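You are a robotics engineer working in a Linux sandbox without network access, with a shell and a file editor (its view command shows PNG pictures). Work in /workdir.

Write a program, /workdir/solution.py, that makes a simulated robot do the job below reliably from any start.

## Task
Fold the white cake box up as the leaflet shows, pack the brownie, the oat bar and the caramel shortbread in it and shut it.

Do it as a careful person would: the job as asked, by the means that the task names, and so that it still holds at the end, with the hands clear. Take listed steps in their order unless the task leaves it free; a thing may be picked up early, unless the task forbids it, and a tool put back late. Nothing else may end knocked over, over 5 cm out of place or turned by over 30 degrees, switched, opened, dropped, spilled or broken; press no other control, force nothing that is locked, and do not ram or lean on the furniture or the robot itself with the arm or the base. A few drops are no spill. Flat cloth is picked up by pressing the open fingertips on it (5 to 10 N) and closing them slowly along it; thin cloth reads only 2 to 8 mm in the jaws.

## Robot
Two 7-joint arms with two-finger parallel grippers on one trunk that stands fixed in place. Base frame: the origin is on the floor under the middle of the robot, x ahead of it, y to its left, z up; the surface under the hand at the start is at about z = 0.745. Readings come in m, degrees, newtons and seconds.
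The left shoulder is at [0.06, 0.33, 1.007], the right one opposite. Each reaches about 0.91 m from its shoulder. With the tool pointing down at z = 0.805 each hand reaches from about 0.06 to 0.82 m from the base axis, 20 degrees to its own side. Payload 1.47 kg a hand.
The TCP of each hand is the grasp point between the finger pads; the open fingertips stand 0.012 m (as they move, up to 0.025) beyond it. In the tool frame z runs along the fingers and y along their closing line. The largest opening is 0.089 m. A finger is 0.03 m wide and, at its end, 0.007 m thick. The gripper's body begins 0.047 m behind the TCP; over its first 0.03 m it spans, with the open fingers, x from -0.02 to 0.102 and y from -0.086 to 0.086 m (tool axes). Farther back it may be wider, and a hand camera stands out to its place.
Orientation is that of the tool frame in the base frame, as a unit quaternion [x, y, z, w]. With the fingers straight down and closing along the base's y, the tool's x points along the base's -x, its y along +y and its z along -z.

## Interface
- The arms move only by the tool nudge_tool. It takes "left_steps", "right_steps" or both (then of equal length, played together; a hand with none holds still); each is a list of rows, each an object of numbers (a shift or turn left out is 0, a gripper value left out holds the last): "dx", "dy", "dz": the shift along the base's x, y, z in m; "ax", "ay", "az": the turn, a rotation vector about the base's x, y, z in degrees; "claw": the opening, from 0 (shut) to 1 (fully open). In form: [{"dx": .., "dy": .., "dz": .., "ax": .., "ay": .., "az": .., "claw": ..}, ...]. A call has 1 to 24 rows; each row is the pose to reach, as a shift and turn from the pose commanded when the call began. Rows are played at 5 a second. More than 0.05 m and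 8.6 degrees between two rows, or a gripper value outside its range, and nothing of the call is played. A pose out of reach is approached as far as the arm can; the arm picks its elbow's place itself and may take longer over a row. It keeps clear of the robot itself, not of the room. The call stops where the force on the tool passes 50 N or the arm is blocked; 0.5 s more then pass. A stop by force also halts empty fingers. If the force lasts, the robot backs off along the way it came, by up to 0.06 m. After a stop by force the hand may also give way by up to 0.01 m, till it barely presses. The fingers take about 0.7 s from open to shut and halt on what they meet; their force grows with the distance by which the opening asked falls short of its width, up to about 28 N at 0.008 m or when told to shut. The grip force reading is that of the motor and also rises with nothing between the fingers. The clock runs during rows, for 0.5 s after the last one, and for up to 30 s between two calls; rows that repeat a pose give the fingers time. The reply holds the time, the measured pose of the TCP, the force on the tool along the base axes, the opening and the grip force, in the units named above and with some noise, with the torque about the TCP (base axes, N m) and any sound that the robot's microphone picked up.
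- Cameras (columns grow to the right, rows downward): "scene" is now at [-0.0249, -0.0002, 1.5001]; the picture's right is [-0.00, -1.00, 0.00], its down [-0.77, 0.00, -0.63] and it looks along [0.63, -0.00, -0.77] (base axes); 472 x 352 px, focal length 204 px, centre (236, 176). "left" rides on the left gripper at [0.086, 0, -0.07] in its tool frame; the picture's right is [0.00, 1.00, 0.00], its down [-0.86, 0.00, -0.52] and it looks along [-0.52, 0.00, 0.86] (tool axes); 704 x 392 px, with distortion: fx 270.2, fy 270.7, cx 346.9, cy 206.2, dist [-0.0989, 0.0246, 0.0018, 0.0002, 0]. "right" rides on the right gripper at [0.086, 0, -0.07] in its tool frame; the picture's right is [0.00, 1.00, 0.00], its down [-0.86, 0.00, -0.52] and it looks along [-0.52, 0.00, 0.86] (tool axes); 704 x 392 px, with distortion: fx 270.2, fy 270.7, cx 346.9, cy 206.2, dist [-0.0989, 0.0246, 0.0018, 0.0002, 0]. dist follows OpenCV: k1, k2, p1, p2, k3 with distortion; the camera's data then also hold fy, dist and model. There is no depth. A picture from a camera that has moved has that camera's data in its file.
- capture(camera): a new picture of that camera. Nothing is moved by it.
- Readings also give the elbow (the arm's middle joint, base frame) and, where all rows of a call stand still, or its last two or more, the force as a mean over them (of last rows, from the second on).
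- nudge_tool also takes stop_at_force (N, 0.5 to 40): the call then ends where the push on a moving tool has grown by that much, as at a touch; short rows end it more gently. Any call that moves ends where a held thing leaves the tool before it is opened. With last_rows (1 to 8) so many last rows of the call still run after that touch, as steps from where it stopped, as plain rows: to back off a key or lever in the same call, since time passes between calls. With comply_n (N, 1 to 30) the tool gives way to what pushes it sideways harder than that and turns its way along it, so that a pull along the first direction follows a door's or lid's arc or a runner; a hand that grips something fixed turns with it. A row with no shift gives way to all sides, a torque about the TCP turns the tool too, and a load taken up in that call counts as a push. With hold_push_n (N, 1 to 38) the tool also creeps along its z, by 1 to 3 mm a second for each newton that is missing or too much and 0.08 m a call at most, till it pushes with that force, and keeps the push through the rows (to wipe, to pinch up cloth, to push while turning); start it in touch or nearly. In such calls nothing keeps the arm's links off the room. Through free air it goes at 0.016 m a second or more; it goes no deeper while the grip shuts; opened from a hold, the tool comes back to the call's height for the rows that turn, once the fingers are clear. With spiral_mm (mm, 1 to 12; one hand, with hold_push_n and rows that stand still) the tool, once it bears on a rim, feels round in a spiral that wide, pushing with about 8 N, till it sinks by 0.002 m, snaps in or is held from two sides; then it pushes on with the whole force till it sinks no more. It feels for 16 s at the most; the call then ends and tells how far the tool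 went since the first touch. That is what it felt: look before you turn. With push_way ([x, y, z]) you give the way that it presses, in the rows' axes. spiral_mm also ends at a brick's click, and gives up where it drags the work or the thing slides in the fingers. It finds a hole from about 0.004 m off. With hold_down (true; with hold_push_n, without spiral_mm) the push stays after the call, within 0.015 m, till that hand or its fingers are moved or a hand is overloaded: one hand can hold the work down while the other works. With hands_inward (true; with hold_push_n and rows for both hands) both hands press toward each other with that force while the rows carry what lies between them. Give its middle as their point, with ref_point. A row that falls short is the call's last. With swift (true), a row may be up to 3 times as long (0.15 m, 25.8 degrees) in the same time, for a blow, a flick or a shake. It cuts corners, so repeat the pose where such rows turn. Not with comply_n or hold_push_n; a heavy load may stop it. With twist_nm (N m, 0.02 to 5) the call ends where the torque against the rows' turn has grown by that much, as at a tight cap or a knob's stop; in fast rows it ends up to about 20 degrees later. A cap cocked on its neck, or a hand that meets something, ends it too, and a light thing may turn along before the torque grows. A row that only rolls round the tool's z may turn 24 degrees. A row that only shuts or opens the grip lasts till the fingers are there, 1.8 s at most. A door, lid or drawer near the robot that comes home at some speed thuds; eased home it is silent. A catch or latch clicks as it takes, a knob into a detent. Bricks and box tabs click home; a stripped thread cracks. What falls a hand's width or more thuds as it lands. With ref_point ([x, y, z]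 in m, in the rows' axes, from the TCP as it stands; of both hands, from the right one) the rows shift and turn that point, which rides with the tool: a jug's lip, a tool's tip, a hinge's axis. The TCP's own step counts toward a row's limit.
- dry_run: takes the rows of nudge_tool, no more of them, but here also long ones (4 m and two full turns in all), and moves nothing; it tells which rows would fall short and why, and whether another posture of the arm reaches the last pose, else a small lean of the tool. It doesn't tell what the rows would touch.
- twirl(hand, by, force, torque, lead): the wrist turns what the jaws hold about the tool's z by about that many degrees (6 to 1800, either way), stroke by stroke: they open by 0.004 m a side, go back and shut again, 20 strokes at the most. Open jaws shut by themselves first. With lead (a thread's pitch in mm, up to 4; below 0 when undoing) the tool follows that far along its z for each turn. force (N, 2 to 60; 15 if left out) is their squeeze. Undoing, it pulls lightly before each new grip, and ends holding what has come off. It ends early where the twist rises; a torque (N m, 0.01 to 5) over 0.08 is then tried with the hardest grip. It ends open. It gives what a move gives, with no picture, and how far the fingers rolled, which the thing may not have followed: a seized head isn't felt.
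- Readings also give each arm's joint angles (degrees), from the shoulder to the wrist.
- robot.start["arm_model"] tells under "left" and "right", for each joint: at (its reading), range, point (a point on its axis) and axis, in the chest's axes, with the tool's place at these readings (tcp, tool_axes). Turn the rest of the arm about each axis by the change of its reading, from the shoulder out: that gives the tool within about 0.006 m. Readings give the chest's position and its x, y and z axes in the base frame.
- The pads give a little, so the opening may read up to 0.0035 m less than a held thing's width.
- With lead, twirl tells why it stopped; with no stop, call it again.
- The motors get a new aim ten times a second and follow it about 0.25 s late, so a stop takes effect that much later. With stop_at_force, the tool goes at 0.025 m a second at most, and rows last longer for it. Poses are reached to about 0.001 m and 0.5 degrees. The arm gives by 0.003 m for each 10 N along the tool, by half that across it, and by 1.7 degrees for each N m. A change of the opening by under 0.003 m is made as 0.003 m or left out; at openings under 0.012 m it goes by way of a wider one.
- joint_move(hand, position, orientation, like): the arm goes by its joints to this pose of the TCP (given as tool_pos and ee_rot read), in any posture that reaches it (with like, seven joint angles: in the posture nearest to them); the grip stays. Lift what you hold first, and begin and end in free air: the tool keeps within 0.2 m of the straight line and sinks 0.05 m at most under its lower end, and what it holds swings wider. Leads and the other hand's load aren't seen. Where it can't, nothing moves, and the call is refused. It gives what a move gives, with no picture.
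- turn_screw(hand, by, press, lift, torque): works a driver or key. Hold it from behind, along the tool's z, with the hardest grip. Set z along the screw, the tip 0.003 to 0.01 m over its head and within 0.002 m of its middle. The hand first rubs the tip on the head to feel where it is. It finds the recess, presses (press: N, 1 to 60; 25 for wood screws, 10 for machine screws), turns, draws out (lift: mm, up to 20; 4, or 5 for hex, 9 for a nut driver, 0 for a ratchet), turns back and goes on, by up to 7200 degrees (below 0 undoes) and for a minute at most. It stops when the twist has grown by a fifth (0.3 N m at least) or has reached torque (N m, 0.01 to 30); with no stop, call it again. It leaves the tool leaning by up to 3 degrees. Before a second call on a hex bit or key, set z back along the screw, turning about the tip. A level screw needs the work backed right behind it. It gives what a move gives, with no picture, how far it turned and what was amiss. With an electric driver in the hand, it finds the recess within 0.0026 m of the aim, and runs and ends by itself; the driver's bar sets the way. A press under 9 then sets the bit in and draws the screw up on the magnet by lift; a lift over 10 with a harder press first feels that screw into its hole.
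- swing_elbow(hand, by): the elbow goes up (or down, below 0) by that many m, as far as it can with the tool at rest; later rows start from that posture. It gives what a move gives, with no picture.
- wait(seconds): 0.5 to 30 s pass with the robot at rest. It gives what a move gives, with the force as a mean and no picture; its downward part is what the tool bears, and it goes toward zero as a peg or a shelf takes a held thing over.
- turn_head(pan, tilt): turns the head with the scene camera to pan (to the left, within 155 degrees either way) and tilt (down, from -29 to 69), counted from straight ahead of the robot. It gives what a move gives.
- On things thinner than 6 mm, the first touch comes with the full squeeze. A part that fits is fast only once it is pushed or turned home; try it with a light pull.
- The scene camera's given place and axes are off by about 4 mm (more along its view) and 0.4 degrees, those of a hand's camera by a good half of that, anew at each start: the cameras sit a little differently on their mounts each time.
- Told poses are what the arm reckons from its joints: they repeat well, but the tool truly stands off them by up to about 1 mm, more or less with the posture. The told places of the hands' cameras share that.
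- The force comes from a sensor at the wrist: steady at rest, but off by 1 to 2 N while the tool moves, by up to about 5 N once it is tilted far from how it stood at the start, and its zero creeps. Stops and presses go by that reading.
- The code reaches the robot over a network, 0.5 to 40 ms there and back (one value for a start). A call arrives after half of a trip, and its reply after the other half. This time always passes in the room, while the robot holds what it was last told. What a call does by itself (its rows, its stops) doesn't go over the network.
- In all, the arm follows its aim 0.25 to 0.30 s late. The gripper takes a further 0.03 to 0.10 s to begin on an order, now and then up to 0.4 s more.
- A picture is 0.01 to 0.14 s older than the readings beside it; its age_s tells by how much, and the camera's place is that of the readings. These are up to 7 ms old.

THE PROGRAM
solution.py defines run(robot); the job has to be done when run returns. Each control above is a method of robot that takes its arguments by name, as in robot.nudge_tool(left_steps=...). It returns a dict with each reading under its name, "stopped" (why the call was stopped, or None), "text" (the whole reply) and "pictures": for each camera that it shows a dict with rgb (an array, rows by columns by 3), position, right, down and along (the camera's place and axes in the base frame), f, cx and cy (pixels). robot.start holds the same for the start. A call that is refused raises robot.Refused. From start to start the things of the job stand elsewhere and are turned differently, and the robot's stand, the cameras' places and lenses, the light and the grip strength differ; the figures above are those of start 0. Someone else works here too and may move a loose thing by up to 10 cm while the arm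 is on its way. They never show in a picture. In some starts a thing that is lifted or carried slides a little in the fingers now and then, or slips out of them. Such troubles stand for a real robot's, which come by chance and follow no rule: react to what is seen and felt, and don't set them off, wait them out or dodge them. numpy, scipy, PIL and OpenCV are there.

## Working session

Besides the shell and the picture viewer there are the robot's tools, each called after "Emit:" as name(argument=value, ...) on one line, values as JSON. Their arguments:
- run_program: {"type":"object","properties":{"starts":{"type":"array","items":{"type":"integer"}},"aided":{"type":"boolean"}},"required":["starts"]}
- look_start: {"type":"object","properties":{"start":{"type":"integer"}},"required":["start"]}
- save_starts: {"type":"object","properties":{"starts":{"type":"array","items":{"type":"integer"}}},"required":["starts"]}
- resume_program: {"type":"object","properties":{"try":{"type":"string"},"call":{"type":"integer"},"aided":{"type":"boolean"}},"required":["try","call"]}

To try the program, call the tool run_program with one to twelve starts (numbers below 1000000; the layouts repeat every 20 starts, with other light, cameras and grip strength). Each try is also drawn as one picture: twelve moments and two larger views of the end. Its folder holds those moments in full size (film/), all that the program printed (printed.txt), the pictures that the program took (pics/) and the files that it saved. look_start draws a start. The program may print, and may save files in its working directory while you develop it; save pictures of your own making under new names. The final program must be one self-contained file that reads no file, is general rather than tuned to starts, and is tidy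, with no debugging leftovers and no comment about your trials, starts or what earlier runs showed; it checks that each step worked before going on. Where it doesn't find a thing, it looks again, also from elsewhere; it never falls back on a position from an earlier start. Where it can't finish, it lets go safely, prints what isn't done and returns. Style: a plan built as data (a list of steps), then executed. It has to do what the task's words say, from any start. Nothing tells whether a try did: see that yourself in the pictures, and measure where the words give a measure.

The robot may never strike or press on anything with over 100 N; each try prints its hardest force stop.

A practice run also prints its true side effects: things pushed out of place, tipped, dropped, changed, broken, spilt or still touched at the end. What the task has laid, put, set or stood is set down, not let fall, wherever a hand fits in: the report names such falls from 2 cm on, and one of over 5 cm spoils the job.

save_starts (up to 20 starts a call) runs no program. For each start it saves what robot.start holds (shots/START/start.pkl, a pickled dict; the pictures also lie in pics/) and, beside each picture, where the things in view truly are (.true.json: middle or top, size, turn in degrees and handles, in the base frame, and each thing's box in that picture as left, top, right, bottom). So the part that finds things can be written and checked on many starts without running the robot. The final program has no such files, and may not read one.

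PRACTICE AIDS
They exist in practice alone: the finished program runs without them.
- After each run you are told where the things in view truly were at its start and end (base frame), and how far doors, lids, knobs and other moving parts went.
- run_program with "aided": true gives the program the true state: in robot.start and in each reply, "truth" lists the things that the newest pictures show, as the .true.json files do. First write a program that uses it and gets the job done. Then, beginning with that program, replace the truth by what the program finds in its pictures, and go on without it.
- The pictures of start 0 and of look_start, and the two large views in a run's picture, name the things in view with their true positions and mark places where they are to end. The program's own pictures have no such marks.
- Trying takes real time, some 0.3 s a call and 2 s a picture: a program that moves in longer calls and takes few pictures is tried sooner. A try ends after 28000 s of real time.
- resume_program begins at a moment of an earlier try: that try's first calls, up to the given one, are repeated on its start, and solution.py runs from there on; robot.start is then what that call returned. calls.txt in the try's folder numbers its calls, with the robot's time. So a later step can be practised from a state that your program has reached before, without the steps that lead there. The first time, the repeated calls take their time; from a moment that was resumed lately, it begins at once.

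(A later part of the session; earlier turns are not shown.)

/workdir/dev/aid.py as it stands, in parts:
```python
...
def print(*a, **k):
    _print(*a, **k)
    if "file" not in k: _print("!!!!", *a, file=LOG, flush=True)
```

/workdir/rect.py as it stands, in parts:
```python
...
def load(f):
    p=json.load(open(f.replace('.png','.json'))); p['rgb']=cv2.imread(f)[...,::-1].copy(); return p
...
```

```bash
cd /workdir; cat src/i_pack.py src/j_shut.py src/k_plan.py dev/aid.py
```

```text
# ---------------------------------------------------------------- packing

def over_cake(cake, camera, lean, width, height=0.0):
    """The aim that grips a cake standing at cake (x, y, bottom) with the fingertips 7 mm above its bottom."""
    rotation = turn("z", camera) * turn("y", -lean) * down(0)
    pad = np.array(cake[:3]) + UP * (7 + 15 * cs(lean)[1] + height)
    return Aim(pad - rotation.apply(UP * tip_reach(width)), rotation, width)


def choose_grip(job, name, turns):
    """Of the camera's ways at these turns from the cake's length, the reachable one that needs least lean."""
    cake = job.cakes[name]
    away = azimuth(cake[:2] - SHOULDER["right"][:2])
    for lean in (0, 8, 16, 22, 28):
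        for camera in sorted(cake[3] + np.array(turns), key=lambda camera: -cs(camera - away)[0]):
            if all(stretch("right", over_cake(cake, camera, lean, 50, height)) < 632 for height in (0, 70)):
                return camera, lean
    return None


def pick(job, name, turns, size):
    """Grip a cake lightly across this size and lift it a little. Gives the hand's lean."""
    for _ in range(4):
        camera, lean = choose_grip(job, name, turns)
        aimed = job.cakes[name]
        job.travel("right", over_cake(aimed, camera, lean, min(size + 18, OPEN), 70))
        job.look_at_cakes(name)
        if np.linalg.norm((job.cakes[name] - aimed)[:2]) < 15:
            break
    camera, lean = choose_grip(job, name, turns)
    closed = over_cake(job.cakes[name], camera, lean, size)
    opened = closed._replace(width=min(size + 18, OPEN))
    job.go("right", [shifted(opened, UP * 35)])
    if job.go("right", [opened], 5, stop_at_force=4):
        raise Trouble(f"the fingers meet something beside the {name}")
    job.grip("right", size + 8, size + 3)
    width = size - 1.5
    for _ in range(3):
        job.grip("right", *[width] * 4)
        squeeze = job.reply["right_grasp_force"]
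        if 2.5 < squeeze < 5:
            break
        job.grip("right", size + 5, size + 5)
        width += np.clip((squeeze - 3.6) / 2, -1.2, 1.2)
    job.go("right", [shifted(job.aims["right"], UP * 12)], 4, carrying=True)
    return camera, lean


def pack(job, name):
    """Take a cake from the slate and set it down in its place in the box."""
    kind = CAKES[name]
    job.travel("right", job.at((0, -150, 130), down(0)), OVER_SLATE)
    job.look_at_cakes(name)
    turns = (0, 90, 180, 270) if kind.length == kind.width else (0, 180)
    if not choose_grip(job, name, turns):
        raise Trouble(f"the {name} is out of reach")
    _, lean = pick(job, name, turns, kind.contact)
    width = job.aims["right"].width

    def in_box(x, y, bottom):
        return over_cake(place((x, y, bottom), *job.pose), job.box["yaw"] + kind.camera, lean, kind.contact)._replace(width=width)

    x, y = kind.slot
    lifted = shifted(job.aims["right"], UP * 20)
    job.travel("right", lifted, in_box(x, -160, 40), in_box(x, -155, 68), step=20, carrying=True)
    job.look()
    job.go("right", [in_box(x, y, 68), in_box(x, y, 35)], 15, carrying=True)
    job.go("right", [in_box(x, y, 2.5)], 4, carrying=True)
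    job.grip("right", kind.contact + 4, kind.contact + 8, kind.contact + 8)
    job.go("right", [shifted(job.aims["right"], UP * 30)], 8)
    job.go("right", [shifted(job.aims["right"], UP * 70)])
    job.look_at_cakes(name)


OVER_SLATE = Aim(np.array([600.0, -210.0, 960.0]), down(0), 0.0)


# ---------------------------------------------------------------- shutting

LID_PUSH = ((20, 14, 155, 14), (32, 18, 125, 24), (45, 22, 90, 33), (57, 25, 65, 42), (68, 27, 45, 46), (80, 28, 40, 48),
            (90, 32, 40, 50), (90, 40, 40, 52), (90, 50, 40, 55), (90, 60, 40, 58), (90, 72, 40, 62))


def behind_lid(job, wall, lid, up, pitch, gap=0.0):
    crease, along, normal = lid_frame(wall, lid)
    return job.at(crease + along * up - normal * (1.5 + gap), turn("x", pitch - 90) * down(0), 0, (0, 7, 0))


def shut_lid(job):
    """Push the lid over from behind, guide its tuck in behind the front wall and press it down."""
    backstop, pusher, presser = (turn("x", lean) * down(0) for lean in (55, 62, 25))

    def on_tuck_face(angle):
        crease = polar(161, 174) + (91.6, 52.5)
        return job.at((0, *crease - polar(angle - 19, 34, 1.5)), pusher)

    job.travel("left", job.at((0, 350, 230), turn("x", -50) * down(0)))
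    job.travel("right", job.at((0, -130, 100), backstop))
    job.look()
    job.go("right", [job.at((0, -115, 32), backstop), job.at((0, -98, 32), backstop)], 10)
    job.go("left", [job.at((0, 370, 150), turn("x", -70) * down(0)), behind_lid(job, 18, 12, 160, 14, 10)], 20)
    if job.go("left", [behind_lid(job, *stage) for stage in LID_PUSH], 8, stop_at_force=12):
        raise Trouble("the lid's wings jam")
    job.go("right", [job.at((0, -125, 40), pusher), job.at((0, -135, 110), pusher)])
    job.box.update({"back wall": 90, "lid": 71})
    job.look("lid", "tuck")
    job.go("right", [on_tuck_face(a) for a in (48, 60, 70, 80, 90, 100, 108)], 6, stop_at_force=10)
    job.go("left", [behind_lid(job, 90, 80, 40, 66)], 3)
    job.go("right", [job.at((0, -110, 90), pusher)], 10)
    job.go("right", [job.at((0, -100, 115), presser), job.at((0, -68, 100), presser)])
    if job.go("right", [job.at((0, -68, 53.5), presser)], 3, stop_at_force=8):
        raise Trouble("the tuck does not go in")
    job.go("left", [shifted(job.aims["left"], (0, 30, 80))], 15)
    job.go("right", [job.at((0, -68, 62), presser)], 2)
    job.move({"left": [job.at((0, 140, 200), turn("x", -15) * down(0))], "right": [job.at((0, -140, 200), turn("x", 15) * down(0))]})


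# ---------------------------------------------------------------- the plan

Step = namedtuple("Step", "name action arguments result")
ANY = (-90, 130)
PLAN = [
    Step("find the blank", survey, (), {}),
    Step("slide the blank to the work place", slide_blank, (), {}),
    Step("fold the far side up", fold_side, (1,), {"far side": (86, 96), "far front ear": ANY, "far back ear": ANY}),
    Step("fold the near side up", fold_side, (-1,), {"near side": (86, 96), "near front ear": ANY, "near back ear": ANY}),
    Step("fold the near front ear in", fold_ear, (-1, -1), {"near front ear": (82, 100)}),
    Step("fold the far front ear in", fold_ear, (1, -1), {"far front ear": (82, 100)}),
    Step("raise the front wall", raise_front_wall, (), {"front wall": (20, 60), "wall top": ANY, "inner wall": ANY}),
    Step("roll the front wall over the ears", roll_front_wall, (), {"front wall": (86, 96), "wall top": ANY, "inner wall": ANY}),
    Step("slide the box to the packing place", slide_tray, (), {}),
    Step("fold the near back ear in", fold_ear, (-1, 1), {"near back ear": (85, 100)}),
    Step("fold the far back ear in", fold_ear, (1, 1), {"far back ear": (85, 100)}),
    Step("lift the lid", lift_lid, (), {"lid": (8, 30), "tuck": ANY}),
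    Step("raise the back wall", raise_back_wall, (), {"back wall": (18, 50), "lid": (0, 30), "tuck": ANY}),
    Step("fold the far wing", fold_wing, (1,), {"far wing": (85, 100)}),
    Step("fold the near wing", fold_wing, (-1,), {"near wing": (85, 100)}),
    Step("fold the tuck", fold_tuck, (), {"tuck": (38, 70)}),
    Step("pack the brownie", pack, ("brownie",), {}),
    Step("pack the oat bar", pack, ("oat bar",), {}),
    Step("pack the caramel shortbread", pack, ("caramel shortbread",), {}),
    Step("shut the lid", shut_lid, (), {"back wall": (86, 96), "lid": (86, 96)}),
]


def carry_out(job, step):
    """Do a step and check its result, up to three times. Tells whether it is done."""
    for _ in range(3):
        try:
            step.action(job, *step.arguments)
            if step.result:
                job.look(*step.result)
            wrong = [f"the {name} stands at {job.box[name]:.0f} degrees" for name, (low, high) in step.result.items()
                     if not low <= job.box[name] <= high]
            if not wrong:
                return True
            print(f"{step.name}: {', '.join(wrong)}")
        except Trouble as trouble:
            print(f"{step.name}: {trouble}")
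            job.let_go()
            job.look(*step.result)
    return False


def run(robot):
    job = Job(robot)
    for number, step in enumerate(PLAN):
        if not carry_out(job, step):
            job.let_go()
            print("Not done:", "; ".join(step.name for step in PLAN[number:]))
            return
    print("The cakes are packed and the box is shut.")


# ======== development aids (never part of the final program)
import pickle, time, base64, traceback
np.set_printoptions(precision=1, suppress=True, linewidth=200)
LOG = open("log.txt", "w"); DATA = []; STATES = {}
def log(*a): print(*a, file=LOG, flush=True)
TRUE = {"left side": "near side", "right side": "far side", "lid flap": "tuck", "left lid wing": "near wing", "right lid wing": "far wing",
        "left front ear": "near front ear", "right front ear": "far front ear", "left back ear": "near back ear", "right back ear": "far back ear"}
def ab(n): return {"lid": "lid", "tuck": "T", "far wing": "fWg", "near wing": "nWg"}.get(n) or "".join(w[0] if w in ("near", "far") else w[0].upper() for w in n.split())
class Truth:
    T = {}; A = {}; pose = None; cakes = {}; calls = 0; step = ""; shown = {}; fresh = {}
    @classmethod
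    def see(c, r):
        T = {t["name"].replace("white cake box ", ""): t for t in r.get("truth", [])}
        c.fresh = T; c.T = {**c.T, **T}
        c.A.update({TRUE.get(n, n): t["now"] for n, t in T.items() if "now" in t})
        for n in CAKES:
            if n in T: c.cakes[n] = np.r_[np.array(T[n]["centre"][:2]) * 1000, T[n]["foot_top_z"][0] * 1000, T[n]["yaw"], T[n]["tilt"]]
    @classmethod
    def frame(c, T):
        P = {"left side": (-86.5, 0), "right side": (86.5, 0), "front wall": (0, -91.6), "back wall": (0, 91.6)}
        A, B = [], []
        if "white cake box" in T: A.append((0, 0)); B.append(T["white cake box"]["centre"][:2])
        for n, p in P.items():
            if n in T: A.append(p); B.append(T[n]["pivot"][:2])
        w, l = c.A.get("back wall", 0), c.A.get("lid", 0); y = 91.6 + 51 * cs(w)[0]
        if "lid" in T: A.append((0, y)); B.append(T["lid"]["pivot"][:2])
        if "lid flap" in T: A.append((0, y + 173.2 * cs(w + l)[0])); B.append(T["lid flap"]["pivot"][:2])
        if len(A) < 2: return None
        A = np.array(A, float); B = np.array(B) * 1000; a = A - A.mean(0); b = B - B.mean(0)
        yaw = np.degrees(np.arctan2((a[:, 0] * b[:, 1] - a[:, 1] * b[:, 0]).sum(), (a * b).sum()))
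        return np.r_[B.mean(0) - turn("z", yaw).apply(np.r_[A.mean(0), 0])[:2], yaw]
_call = Arms.call
def call(self, control, **k):
    stopped = _call(self, control, **k); Truth.calls += 1; Truth.see(self.reply)
    if control != "capture":
        hs = [h for h in HANDS if h + "_steps" in k or k.get("hand") == h]
        ch = {n: v for n, v in Truth.A.items() if abs(v - Truth.shown.get(n, 0)) > 0.9}; Truth.shown.update(ch)
        b = Truth.fresh.get("white cake box")
        extra = [l[:75] if 'as much' in l else l[:170] for l in self.reply["text"].split("\n") if not l.startswith(("t:", "left_", "right_", "chest", "head pan", "stops so far")) and "joints allow" not in l]
        log(f"{Truth.calls:4d} {self.reply['t']:.0f}s", *[f"{h[0].upper()} {self.tip(h)} F{self.force(h)} w{self.measured(h).width:.1f}/{self.reply[h+'_grasp_force']:.0f} j7={self.reply[h+'_joint angles'][6]:.0f}" for h in hs],
            " ".join(f"{ab(n)}={v:.0f}" for n, v in ch.items()), f"|{self.local(np.array(b['centre'])*1000).round().astype(int)} t{b['tilt']}" if b else "", *extra)
    return stopped
Arms.call = call
def views(self, *cameras):
    out = []
    for camera in cameras:
        r = self.robot.capture(camera=camera); p = r["pictures"][camera]; Truth.calls += 1; Truth.see(r)
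        v = View(camera, p, self.balls(camera), self.mounts[camera]); out.append(v)
        v.raw = dict(name=camera, call=Truth.calls, meta={k: x for k, x in p.items() if k != "rgb"}, balls=v.balls, png=cv2.imencode(".png", p["rgb"])[1], truth=Truth.fresh)
    Truth.views = out
    return out
Job.views = views
def true_box(job, vs):
    T = {}
    for v in vs[-3:]: T.update(v.raw["truth"])
    pose = Truth.frame(T)
    return {**job.box, **Truth.A, **(dict(zip(POSE, pose)) if pose is not None else {})}
def record(job, kind, args, vs, prior):
    DATA.append(dict(kind=kind, step=Truth.step, args=args, prior=prior, views=[v.raw for v in vs], box=true_box(job, vs), cakes=dict(Truth.cakes), mounts=dict(job.mounts),
                     reply={k: x for k, x in job.reply.items() if k not in ("pictures", "truth")}, aims={h: (a.position, a.rotation.as_quat(), a.width) for h, a in job.aims.items()}))
if MODE == "truth":
    def look(self, *names):
        vs = self.views(*CAMERAS); record(self, "look", names, vs, dict(self.box)); self.box = true_box(self, vs); log("   look", self.pose, *[f"{ab(n)}={self.box[n]:.1f}" for n in names])
    def find_blank(self, vs):
        record(self, "blank", (), vs, dict(self.box)); self.box = true_box(self, vs); log("   blank", self.pose)
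    def look_at_cakes(self, name):
        vs = self.views("right", "scene"); record(self, "cakes", (name,), vs, dict(self.box)); self.cakes = {n: c[:4] for n, c in Truth.cakes.items()}; log("   cakes", Truth.cakes)
    Job.look, Job.find_blank, Job.look_at_cakes = look, find_blank, look_at_cakes
def run(robot):
    job = Job(robot); Truth.see(robot.start); first = 0
    if STATE:
        s = pickle.loads(base64.b64decode(STATE)); first = s["number"]; Truth.calls = s["calls"]; Truth.A = s["A"]; Truth.cakes = s["tc"]
        job.box, job.mounts, job.cakes = s["box"], s["mounts"], s["cakes"]
        job.aims = {h: Aim(p, Rotation.from_quat(q), w) for h, (p, q, w) in s["aims"].items()}
        if s["table"]: job.table = Table.__new__(Table); job.table.__dict__.update(s["table"])
        job.pinned = PINS[s["pin"]] if s["pin"] is not None else None
    try:
        for number, step in list(enumerate(PLAN))[first:STOP]:
            STATES[number] = pickle.dumps(dict(number=number, calls=Truth.calls, A=Truth.A, tc=Truth.cakes, box=job.box, mounts=job.mounts, cakes=job.cakes, table=job.table and job.table.__dict__,
                aims={h: (a.position, a.rotation.as_quat(), a.width) for h, a in job.aims.items()}, pin=[p is job.pinned for p in PINS].index(True) if job.pinned else None))
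            Truth.step = step.name; log(f"== {number} {step.name} (after call {Truth.calls})")
            if not carry_out(job, step):
                job.let_go(); print("FAILED", number, step.name); break
        else: print("END", STOP)
    except Exception as e:
        log(traceback.format_exc()); print("CRASH", repr(e)[:100])
    finally:
        pickle.dump(DATA, open("data.pkl", "wb")); pickle.dump(STATES, open("states.pkl", "wb"))
PINS = [SIDE_PINS[1], SIDE_PINS[-1], FRONT_PIN, DRAG_PIN, BACK_PIN, LID_PIN]
_print = print
def print(*a, **k):
    _print(*a, **k)
    if "file" not in k: _print("!!!!", *a, file=LOG, flush=True)
```

```bash
cd /workdir; tail -n 22 runs/055_start17/log.txt | cut -c1-420; echo; grep -n "== 1" -A45 runs/055_start8/log.txt | cut -c1-260 | head -50
```

```text
  98 150s R [-158.   -19.3  100.2] F[0.3 0.3 0.1] w0.0/23 j7=-96  |[0 0 1] t0
  99 150s L [  0.1  14.  100.5] F[ 0.2  0.  -0.2] w0.0/23 j7=76  |[0 0 1] t0
   look [430.8 194.7  -1.3]
 103 151s L [ 0.  14.8 70.3] F[ 0.2  0.1 -0.1] w0.0/23 j7=72  |[0 0 1] t0
 104 155s L [-0.2 14.6  7.9] F[-0.7  0.1  1.6] w0.0/22 j7=62  |[0 0 1] t0
 105 156s L [ 0.1 14.5  7.1] F[-10.2   0.7  26.5] w0.0/22 j7=63  |[0 0 1] t0
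 106 158s L [ 0.1 14.6  7.1] F[-1.5 -1.6 26.8] w0.0/22 j7=61  |[0 0 1] t0
 107 159s L [ 0.2 14.8  7.3] F[ 4.3 -0.9 25. ] w0.0/22 j7=60  |[0 0 1] t0
 108 161s L [ 0.2 14.7  7.2] F[ 4.2  1.1 27. ] w0.0/22 j7=60  |[0 0 1] t0
 109 162s L [ 0.1 14.7  7.2] F[ 6.4 -0.4 25.5] w0.0/22 j7=60  |[0 0 1] t0
   look [430.8 194.6  -1.2]
 113 164s R [-158.8  -19.8   29.4] F[0.2 0.  0. ] w0.0/23 j7=-92  |[0 0 1] t0
 114 166s R [-99.1 -19.3  41.7] F[-3.5  0.   2.3] w0.0/22 j7=-99 nS=96 |[0 0 1] t0 right hand out of reach, approached as far as the arm can: row 7 (row 7: the arm would meet the other arm; short by 0.004 m and 0.0 degrees)
 115 167s R [-98.7 -19.4  41.6] F[-3.4  0.6  1.9] w0.0/22 j7=-99  |[0 0 1] t0 right hand out of reach, approached as far as the arm can: row 3 (row 3: the arm would meet the other arm; short by 0.005 m and 0.0 degrees)
!!!! fold the near side up: a pose is out of reach
 116 168s R [-97.  -19.9  59.9] F[0. 0. 0.] w0.0/22 j7=-100 nS=52 |[0 0 1] t0 right hand out of reach, approached as far as the arm can: row 3 (row 3: the arm would meet the other arm; short by 0.01 m and 0.0 degrees)
!!!! The right hand is not clear: a pose is out of reach
 117 171s L [-15.5  45.9 106.9] F[ 0.1 -0.2 -0.3] w0.0/23 j7=73  |[-8  3  1] t0
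   look [422.7 197.7  -1.6] nS=51.6 nFE=0.0 nBE=0.2
 121 174s L [ -8.4  73.6 220.8] F[ 0.  -0.4 -0.2] w0.0/23 j7=78  |[0 0 1] t0
 122 177s R [-91.  -22.7 180.6] F[ 0.1 -0.1 -0.3] w0.0/23 j7=-104  |[0 0 1] t0
!!!! FAILED 3 fold the near side up

8:== 1 slide the blank to the work place (after call 11)
9-  12 18s L [  0.2 117.4  69.4] F[0.2 0.1 0.1] w0.0/20 j7=62 R [   0.3 -116.7   70.3] F[0.6 0.5 0.2] w0.0/23 j7=-18  |[0 0 1] t0
10-   look [456.4  67.   44.8]
11-  16 20s L [ -0.2 117.   12.4] F[ 0.2 -0.1  0. ] w0.0/20 j7=62 R [   0.  -117.2   12.3] F[ 0.8 -0.1  0.6] w0.0/23 j7=-19  |[0 0 1] t0
12-  17 21s L [ -0.2 116.7   3. ] F[-1.1  4.5 11.9] w0.0/20 j7=63 R [   0.9 -117.     3. ] F[-3.9  1.   8.5] w0.0/23 j7=-19  |[0 0 1] t0
13-  18 26s L [ 83.5 172.2   3. ] F[-4.2 -1.3 11.4] w0.0/19 j7=1 R [-32.8 -29.6   3.4] F[ 1.7 -3.4  7. ] w0.0/23 j7=15  |[26 52  1] t0
14-  19 29s L [123.  185.5   3.4] F[-4.2  0.1 13. ] w0.0/19 j7=-23 R [-58.   38.6   3.4] F[-1.  -3.5  9.3] w0.0/22 j7=44  |[38 78  1] t0
15-  20 30s L [123.5 186.7  69.5] F[ 0.4 -0.1  0.1] w0.0/20 j7=-17 R [-60.4  42.   70.4] F[ 0.1 -0.2 -0.1] w0.0/22 j7=47  |[37 79  2] t0
16-  21 31s L [ -0.9 117.5  69.5] F[0.2 0.1 0.1] w0.0/20 j7=-2 R [  -0.9 -116.8   69.8] F[0.  0.4 0.2] w0.0/23 j7=26  |[15  3  2] t0
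17-   look [427.3 149.1  13.5]
18-  25 33s L [ -0.4 117.   11.5] F[0.1 0.3 0. ] w0.0/20 j7=-0 R [   0.5 -116.3   12.3] F[0.3 0.1 0.3] w0.0/23 j7=16  |[0 0 2] t0
19-  26 34s L [  0.5 117.    3.1] F[-4.4  1.9 13.2] w0.0/20 j7=-2 R [   0.4 -116.6    2.8] F[-3.8 -2.1  9.2] w0.0/23 j7=15  |[0 0 1] t0
20-  27 39s L [ 17.5 117.1   3. ] F[-4.9  1.4 13.4] w0.0/20 j7=-19 R [ -60.7 -102.4    3.2] F[ 3.1 -0.8  5.5] w0.0/23 j7=40  |[0 1 1] t0
21-  28 41s L [ 17.8 117.   70. ] F[ 0.3 -0.1  0.2] w0.0/20 j7=-14 R [ -64.6 -102.9   70.3] F[0.2 0.1 0.2] w0.0/23 j7=44  |[-1  1  2] t0
22-  29 42s L [  0.2 117.2  69.8] F[0.3 0.1 0.2] w0.0/20 j7=-10 R [  -0.6 -116.8   70.4] F[ 0.1  0.2 -0.3] w0.0/22 j7=36  |[17  0  2] t0
23-   look [426.4 149.7   7.8]
24-  33 43s L [ -0.6 117.2  11.9] F[0.3 0.2 0.2] w0.0/20 j7=-6 R [  -0.2 -116.7   12.1] F[0.1 0.3 0.1] w0.0/23 j7=20  |[0 0 2] t0
25-  34 45s L [  0.4 117.2   2.9] F[-4.2  1.6 12.4] w0.0/20 j7=-7 R [   0.1 -116.4    2.9] F[-3.2 -2.6  9.1] w0.0/23 j7=20  |[1 0 1] t0
26-  35 50s L [  3.1 117.4   3. ] F[-4.6 -0.4 13.1] w0.0/19 j7=-18 R [ -44.2 -110.4    3.2] F[3.4 0.2 6. ] w0.0/22 j7=36  |[1 0 1] t0
27-  36 51s L [  1.8 118.2  69.9] F[0.2 0.1 0. ] w0.0/20 j7=-13 R [ -48.4 -111.3   70.3] F[-0.   0.5  0. ] w0.0/23 j7=40  |[0 0 2] t0
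28-  37 52s L [ -0.4 117.2  69.7] F[0.4 0.1 0.1] w0.0/20 j7=-10 R [  -0.4 -117.2   70.1] F[ 0.1  0.  -0.1] w0.0/23 j7=36  |[17  0  2] t0
29-   look [426.4 149.7   7.8]
30-  41 54s L [ -0.3 117.8  12. ] F[0.1 0.3 0. ] w0.0/19 j7=-6 R [   0.5 -116.5   12.3] F[0.1 0.3 0. ] w0.0/23 j7=18  |[0 0 2] t0
31-  42 55s L [  0.4 117.5   2.9] F[-4.5  1.  12.8] w0.0/19 j7=-7 R [   0.3 -116.6    2.8] F[-3.  -2.4  9.2] w0.0/23 j7=18  |[0 0 1] t0
32-  43 60s L [  3.1 117.8   3.2] F[-4.8  0.5 12.1] w0.0/20 j7=-18 R [ -44.  -110.     3.3] F[3.7 0.5 6.3] w0.0/22 j7=34  |[0 0 1] t0
33-  44 62s L [  2.  117.8  70.3] F[0.4 0.  0.1] w0.0/20 j7=-13 R [ -48.1 -110.6   70.5] F[ 0.2 -0.   0.1] w0.0/23 j7=39  |[0 0 2] t0
34-  45 62s L [  0.1 117.6  70.2] F[0.3 0.  0.2] w0.0/19 j7=-10 R [  -0.4 -116.9   69.7] F[ 0.2  0.2 -0.2] w0.0/23 j7=34  |[17  0  2] t0
35-   look [426.2 149.7   7.8]
36-  49 64s L [  0.2 117.3  11.9] F[0.1 0.2 0.1] w0.0/20 j7=-5 R [  -0.2 -117.2   11.8] F[0.5 0.3 0.2] w0.0/23 j7=18  |[0 0 2] t0
37-  50 66s L [  0.3 117.6   2.8] F[-4.6  1.1 12.9] w0.0/20 j7=-6 R [   0.4 -117.3    3.1] F[-1.9 -2.2  8.7] w0.0/23 j7=17  |[0 0 1] t0
38-  51 70s L [  2.8 117.6   2.8] F[-4.6 -0.4 12.7] w0.0/19 j7=-18 R [ -43.7 -110.7    3.3] F[ 3.6 -0.1  5.9] w0.0/22 j7=33  |[0 0 1] t0
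39-  52 72s L [  2.7 118.   70.4] F[0.4 0.  0.1] w0.0/20 j7=-13 R [ -47.4 -110.8   70.2] F[0.  0.2 0.1] w0.0/23 j7=39  |[0 0 2] t0
40-  53 73s L [  0.  117.1  70. ] F[ 0.5 -0.1  0.1] w0.0/20 j7=-10 R [  -0.6 -117.5   70.1] F[ 0.1 -0.1  0. ] w0.0/22 j7=34  |[17  0  2] t0
41-   look [425.9 149.6   7.6]
42-  57 74s L [ -0.2 117.6  12. ] F[ 0.3 -0.   0.5] w0.0/20 j7=-6 R [   0.7 -116.8   12.5] F[0.3 0.3 0. ] w0.0/22 j7=16  |[0 0 2] t0
43-  58 76s L [  0.4 117.5   2.9] F[-4.4  1.1 12.7] w0.0/20 j7=-7 R [   0.2 -117.2    2.9] F[-3.3 -2.   9.1] w0.0/23 j7=16  |[0 0 1] t0
44-  59 81s L [  3.1 117.8   3.1] F[-4.5  0.9 12.9] w0.0/20 j7=-18 R [ -42.2 -110.5    3.2] F[ 3.6 -0.4  6.1] w0.0/23 j7=31  |[0 0 1] t0
45-  60 82s L [  2.6 118.8  70.1] F[0.1 0.1 0.1] w0.0/20 j7=-13 R [ -46.9 -111.1   69.5] F[ 0.2  0.2 -0.3] w0.0/23 j7=38  |[0 0 1] t0
46-!!!! slide the blank to the work place: the blank does not slide to the work place
47-  61 85s L [  1.5 133.3 188.8] F[0.2 0.  0. ] w0.0/20 j7=-12  |[17  0  1] t0
48-  62 88s R [ -12.7 -132.7  188.8] F[ 0.3  0.7 -0.2] w0.0/22 j7=44  |[17  0  1] t0
49-   look [425.9 149.6   7.6]
50-  66 90s L [ -0.8 116.6  69.5] F[0.  0.2 0. ] w0.0/20 j7=-3 R [   0.2 -117.2   69.8] F[0.4 0.3 0.3] w0.0/23 j7=19  |[0 0 1] t0
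51-   look [426.  149.7   7.6]
52-  70 91s L [  0.1 116.6  12.3] F[-0.1  0.1  0.4] w0.0/20 j7=-6 R [   0.5 -116.5   12.1] F[0.1 0.6 0. ] w0.0/22 j7=15  |[0 0 1] t0
53-  71 93s L [  0.1 116.8   3.2] F[-4.9  1.2 12.6] w0.0/20 j7=-7 R [   0.2 -117.     2.8] F[-3.7 -1.8  9.3] w0.0/23 j7=14  |[0 0 1] t0
```

```bash
cd /workdir; cat > /tmp/a.py <<'E'
import pickle,numpy as np
np.set_printoptions(precision=0,suppress=True)
for s in (0,17):
    D=pickle.load(open(f'runs/055_start{s}/data.pkl','rb'))
    for d in D:
        if 'near side' in d['step']:
            r=d['reply']; print(s,d['kind'],[ (k,np.array(r[k])*(1 if 'joint' in k else 1000)) for k in ('left_tool_pos','left_elbow','left_joint angles','right_tool_pos','right_elbow','right_joint angles')])
E
python3 /tmp/a.py | sed 's/array//g' | cut -c1-330; ls runs/055_start17 runs/055_start17/film; python3 - <<'E'
import pickle
s=pickle.load(open('/workdir/shots/0/start.pkl','rb'))
import json
print(json.dumps(s['arm_model']['left'])[:1500])
E
```

```text
0 look [('left_tool_pos', ([482., 174., 867.])), ('left_elbow', ([ 121.,  317., 1298.])), ('left_joint angles', ([  5.,   2.,   8., 135.,  29.,  42.,  83.])), ('right_tool_pos', ([325., 127., 869.])), ('right_elbow', ([ 162., -233., 1269.])), ('right_joint angles', ([  33.,   19.,   30.,  113.,  -14.,   51., -111.]))]
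0 look [('left_tool_pos', ([482., 171., 776.])), ('left_elbow', ([ 183.,  309., 1277.])), ('left_joint angles', ([  5.,  15.,  11., 137.,  39.,  26.,  72.])), ('right_tool_pos', ([324., 127., 869.])), ('right_elbow', ([ 162., -233., 1269.])), ('right_joint angles', ([  33.,   19.,   30.,  113.,  -14.,   51., -111.]))]
0 look [('left_tool_pos', ([482., 171., 776.])), ('left_elbow', ([ 184.,  309., 1277.])), ('left_joint angles', ([  5.,  15.,  11., 137.,  39.,  26.,  72.])), ('right_tool_pos', ([362., 124., 869.])), ('right_elbow', ([ 178., -229., 1261.])), ('right_joint angles', ([  31.,   22.,   28.,  108.,  -15.,   52., -114.]))]
17 look [('left_tool_pos', ([440., 218., 867.])), ('left_elbow', ([  80.,  328., 1304.])), ('left_joint angles', ([  9.,  -6.,  -1., 144.,  29.,  44.,  75.])), ('right_tool_pos', ([279., 178., 870.])), ('right_elbow', ([ 190., -215., 1249.])), ('right_joint angles', ([ 30.,  28.,  43., 105., -24.,  56., -96.]))]
17 look [('left_tool_pos', ([439., 214., 775.])), ('left_elbow', ([ 149.,  312., 1290.])), ('left_joint angles', ([ 10.,   8.,   2., 146.,  45.,  27.,  60.])), ('right_tool_pos', ([279., 177., 870.])), ('right_elbow', ([ 190., -215., 1249.])), ('right_joint angles', ([ 30.,  28.,  43., 105., -24.,  56., -96.]))]
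17 look [('left_tool_pos', ([425., 246., 874.])), ('left_elbow', ([  59.,  332., 1305.])), ('left_joint angles', ([  6., -10.,  -2., 146.,  27.,  47.,  73.])), ('right_tool_pos', ([346., 172., 828.])), ('right_elbow', ([ 224., -205., 1222.])), ('right_joint angles', ([  28.,   35.,   38.,  100.,  -28.,   53., -100.]))]
17 look [('left_tool_pos', ([431., 217., 868.])), ('left_elbow', ([  72.,  328., 1304.])), ('left_joint angles', ([  8.,  -8.,   0., 145.,  29.,  44.,  76.])), ('right_tool_pos', ([271., 179., 870.])), ('right_elbow', ([ 183., -212., 1251.])), ('right_joint angles', ([ 32.,  27.,  41., 106., -23.,  55., -96.]))]
17 look [('left_tool_pos', ([431., 218., 775.])), ('left_elbow', ([ 143.,  314., 1292.])), ('left_joint angles', ([  9.,   6.,   3., 148.,  45.,  27.,  60.])), ('right_tool_pos', ([271., 179., 870.])), ('right_elbow', ([ 184., -212., 1251.])), ('right_joint angles', ([ 32.,  27.,  41., 106., -23.,  55., -96.]))]
17 look [('left_tool_pos', ([416., 249., 875.])), ('left_elbow', ([  50.,  332., 1305.])), ('left_joint angles', ([  4., -12.,  -1., 148.,  28.,  47.,  73.])), ('right_tool_pos', ([333., 177., 829.])), ('right_elbow', ([ 216., -200., 1225.])), ('right_joint angles', ([  31.,   34.,   37.,  101.,  -27.,   53., -100.]))]
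runs/055_start17:
calls.txt
data.pkl
film
film.png
log.txt
pics
printed.txt
solution.py
states.pkl

runs/055_start17/film:
00_0s.png
01_12s.png
02_25s.png
03_36s.png
04_52s.png
05_70s.png
06_94s.png
07_107s.png
08_125s.png
09_148s.png
10_162s.png
11_177s.png
{"at": [60.91, -22.26, -22.05, 118.43, -8.25, 82.41, -138.52], "range": [[-175.0, 175.0], [-116.0, 118.0], [-175.0, 175.0], [-3.0, 181.0], [-175.0, 175.0], [-95.0, 178.0], [-175.0, 175.0]], "point": [[0.06, 0.33, 0.0], [0.06, 0.33, 0.0], [0.006, 0.427, 0.2712], [0.0452, 0.3972, 0.2896], [0.3145, 0.174, 0.3205], [0.3145, 0.174, 0.3205], [0.3715, 0.1237, 0.2235]], "axis": [[0.0, 0.0, -1.0], [0.8739, 0.4861, 0.0], [0.1841, -0.331, -0.9255], [0.6411, 0.7542, -0.1422], [-0.7428, 0.6564, 0.1319], [0.6622, 0.7494, 0.0001], [-0.0003, 0.0001, 1.0]], "slides": [false, false, false, false, false, false, false], "tcp": [0.3715, 0.1237, 0.0737], "tool_axes": [[-1.0, -0.0002, -0.0003], [-0.0002, 1.0, -0.0001], [0.0003, -0.0001, -1.0]]}
```

```bash
cd /workdir; grep -n "== 2" -A60 runs/055_start0/log.txt | cut -d- -f2- | cut -c1-150 | grep -v "look\|^.\{5,12\} R " | head -44; grep -n "== 2" -A22 runs/055_start17/log.txt | cut -d- -f2- | cut -c1-150 | grep -v "look\|^.\{5,12\} R " | head -12
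```

```text
24:== 2 fold the far side up (after call 32)
  33 39s L [158.4  19.9  99.7] F[ 0.2 -0.3  0.5] w0.0/20 j7=21  |[0 0 2] t0
  45 51s L [157.4  19.9  19.5] F[ 0.1 -0.2 -0.1] w0.0/20 j7=22  |[0 0 1] t0
  46 52s L [158.   19.8   5.2] F[ 0.1 -0.3  0.2] w0.0/21 j7=22  |[0 0 1] t0
  47 54s L [157.7  19.6   1. ] F[-0.3 -0.3  0.1] w0.0/20 j7=22  |[0 0 1] t0 stopped in row 5 (left hand): the force on the tool changed by as much as 
  48 56s L [152.2  20.    1. ] F[ 7.1 -0.9 -0.1] w0.0/22 j7=22  |[0 0 1] t0
  49 57s L [151.7  20.7   3.2] F[11.8 -1.  -0.6] w0.0/22 j7=22 fS=3 |[-1  0  1] t0
  50 58s L [151.6  20.8   2.8] F[12.1 -0.4  0.3] w0.0/22 j7=22  |[-1  0  1] t0
  51 59s L [151.6  21.    1.7] F[13.9 -0.7  0.2] w0.0/22 j7=22 fS=1 |[-1  0  1] t0
  52 62s L [138.4  20.   20.4] F[-0.1 -0.1  0. ] w0.0/20 j7=22  |[-1  0  1] t0
  53 64s L [157.9  20.3  13.6] F[ 0.1 -0.4  0.1] w0.0/20 j7=22  |[-1  0  1] t0
  54 66s L [151.2  19.8   2.5] F[ 4.9 -0.8  0.2] w0.0/22 j7=22 fS=4 |[-1  0  1] t0
  55 68s L [140.   20.1  24.5] F[-0.1  0.  -0.2] w0.0/20 j7=22  |[-1  0  1] t0
  56 70s L [104.1  20.   38.3] F[-0.1 -0.2  0.2] w0.0/20 j7=22  |[-1  0  1] t0
  57 72s L [64.2 20.  11.5] F[-0.1 -0.1  0.1] w0.0/20 j7=24  |[-1  0  1] t0
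  58 75s L [117.  20.  37.] F[-0.2 -0.1  0. ] w0.0/20 j7=22  |[-1  1  1] t0
  59 77s L [64.4 20.2 11. ] F[-0.2 -0.2  0. ] w0.0/20 j7=24  |[-1  1  1] t0
  60 79s L [117.5  20.1  36.7] F[-0.2 -0.3  0. ] w0.0/20 j7=22  |[-1  1  1] t0
  61 81s L [63.7 19.9 11.4] F[-0.1 -0.3 -0.1] w0.0/20 j7=24  |[-1  1  1] t0
  62 83s L [117.9  20.   37.2] F[-0.2 -0.2 -0.2] w0.0/20 j7=22  |[-1  1  1] t0
  63 84s L [120.6  20.3  97.8] F[-0.  -0.1 -0.8] w0.0/21 j7=21  |[-1  1  1] t0
!!!! fold the far side up: the far side stands at 3 degrees
  68 89s L [158.5  20.3  99.3] F[ 0.1 -0.2  0.4] w0.0/20 j7=21  |[-1 -3  2] t0
  82 102s L [157.8  19.8  19. ] F[-0.1 -0.4 -0.2] w0.0/20 j7=22  |[0 0 1] t0
  83 103s L [157.7  20.4   4. ] F[-0.2 -0.2  0.1] w0.0/20 j7=22  |[0 0 1] t0
  84 104s L [157.3  20.1   0.5] F[-0.1 -0.2  0.1] w0.0/20 j7=22  |[0 0 1] t0 stopped in row 5 (left hand): the force on the tool changed by as much as
  85 106s L [152.2  20.    2.2] F[ 7.9 -1.2  0.1] w0.0/22 j7=22 fS=5 |[0 0 1] t0
  86 108s L [151.9  20.4   2.4] F[12.1 -1.5  0.2] w0.0/22 j7=23  |[-1  0  1] t0
  87 109s L [151.9  20.4   1.8] F[12.5 -2.   0.8] w0.0/21 j7=23  |[-1  0  1] t0
  88 110s L [151.9  20.5   0.6] F[12.1 -0.9  1. ] w0.0/22 j7=23 fS=3 |[-1  0  1] t0
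  89 112s L [145.2  20.7  24.4] F[10.5 -0.3  0.4] w0.0/22 j7=22 fS=31 |[-1  1  1] t0
  90 114s L [157.8  19.5  18. ] F[-0.2 -0.1  0. ] w0.0/20 j7=22 fS=11 |[-1  1  1] t0
  91 116s L [150.6  20.3   2.3] F[ 3.7 -0.8  0.1] w0.0/22 j7=22 fS=12 |[-1  1  1] t0
  92 118s L [142.6  20.6  24.8] F[ 4.8 -1.  -2.3] w0.0/22 j7=22 fS=36 |[-1  1  1] t0
  93 121s L [106.6  20.7  40.4] F[ 3.4 -0.3  1. ] w0.0/22 j7=23 fS=85 |[-1  1  1] t0
  94 123s L [72.7 19.8 25.1] F[ 4.5  1.5 16.8] w0.0/22 j7=24 fBE=-12 fFE=-12 fS=142 |[-1  1  1] t0
  95 124s L [68.6 19.7 19. ] F[ 8.7  1.5 19. ] w0.0/22 j7=25 fBE=-48 fFE=-48 fS=153 |[-1  1  1] t0
  96 126s L [66.4 19.7 14.9] F[12.8  0.7 15. ] w0.0/22 j7=25 fBE=-76 fFE=-76 fS=160 |[-1  1  1] t0
  97 128s L [117.4  20.2  37.6] F[ 0.6 -0.3  0.2] w0.0/20 j7=22 fBE=-36 fFE=-36 fS=86 |[-1  1  1] t0
  98 130s L [64.1 20.2 15.3] F[10.2  2.2 18.4] w0.0/22 j7=25 fBE=-77 fFE=-77 fS=161 |[-1  1  1] t0
  99 133s L [117.3  20.1  37.1] F[-0.1 -0.2  0.3] w0.0/20 j7=22 fBE=-38 fFE=-38 fS=89 |[-1  1  1] t0
 100 135s L [63.9 20.2 15.3] F[10.7  1.7 18.5] w0.0/22 j7=24 fBE=-78 fFE=-78 fS=161 |[-1  1  1] t0
 101 138s L [117.5  20.   37.5] F[-0.2 -0.3  0. ] w0.0/20 j7=22 fBE=-40 fFE=-40 fS=91 |[-1  1  1] t0
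18:== 2 fold the far side up (after call 24)
  25 32s L [158.8  20.2  99.7] F[0.5 0.  0. ] w0.0/22 j7=12  |[0 0 2] t0
  38 47s L [157.5  20.1  20.3] F[ 0.2 -0.1  0. ] w0.0/23 j7=12  |[0 0 1] t0
  39 48s L [158.2  20.    5.1] F[ 0.1  0.  -0.1] w0.0/23 j7=12  |[0 0 1] t0
  40 49s L [157.1  19.7   0.2] F[-0.1 -0.2  0. ] w0.0/23 j7=12  |[0 0 1] t0 stopped in row 6 (left hand): the force on the tool changed by as much as 
  41 52s L [152.2  19.6   0.9] F[ 7.7 -0.5 -0.1] w0.0/21 j7=12 fS=1 |[0 0 1] t0
  42 53s L [152.1  19.9   2.7] F[11.1 -1.1 -0.7] w0.0/22 j7=12 fS=3 |[0 0 1] t0
  43 54s L [152.   20.1   1.1] F[12.8 -0.7  0.2] w0.0/22 j7=12 fS=1 |[0 0 1] t0
  44 55s L [152.   20.1   1.1] F[12.5 -1.1  0.2] w0.0/22 j7=12  |[0 0 1] t0
  45 56s L [151.7  20.2   0.1] F[14.2 -0.6  0.3] w0.0/22 j7=12 fS=0 |[0 0 1] t0
  46 58s L [145.5  20.4  24.3] F[11.8  0.1  0. ] w0.0/22 j7=12 fS=28 |[0 1 1] t0
  47 60s L [157.7  19.9  17.2] F[ 0.2 -0.1 -0.3] w0.0/23 j7=12 fS=8 |[0 1 1] t0
```

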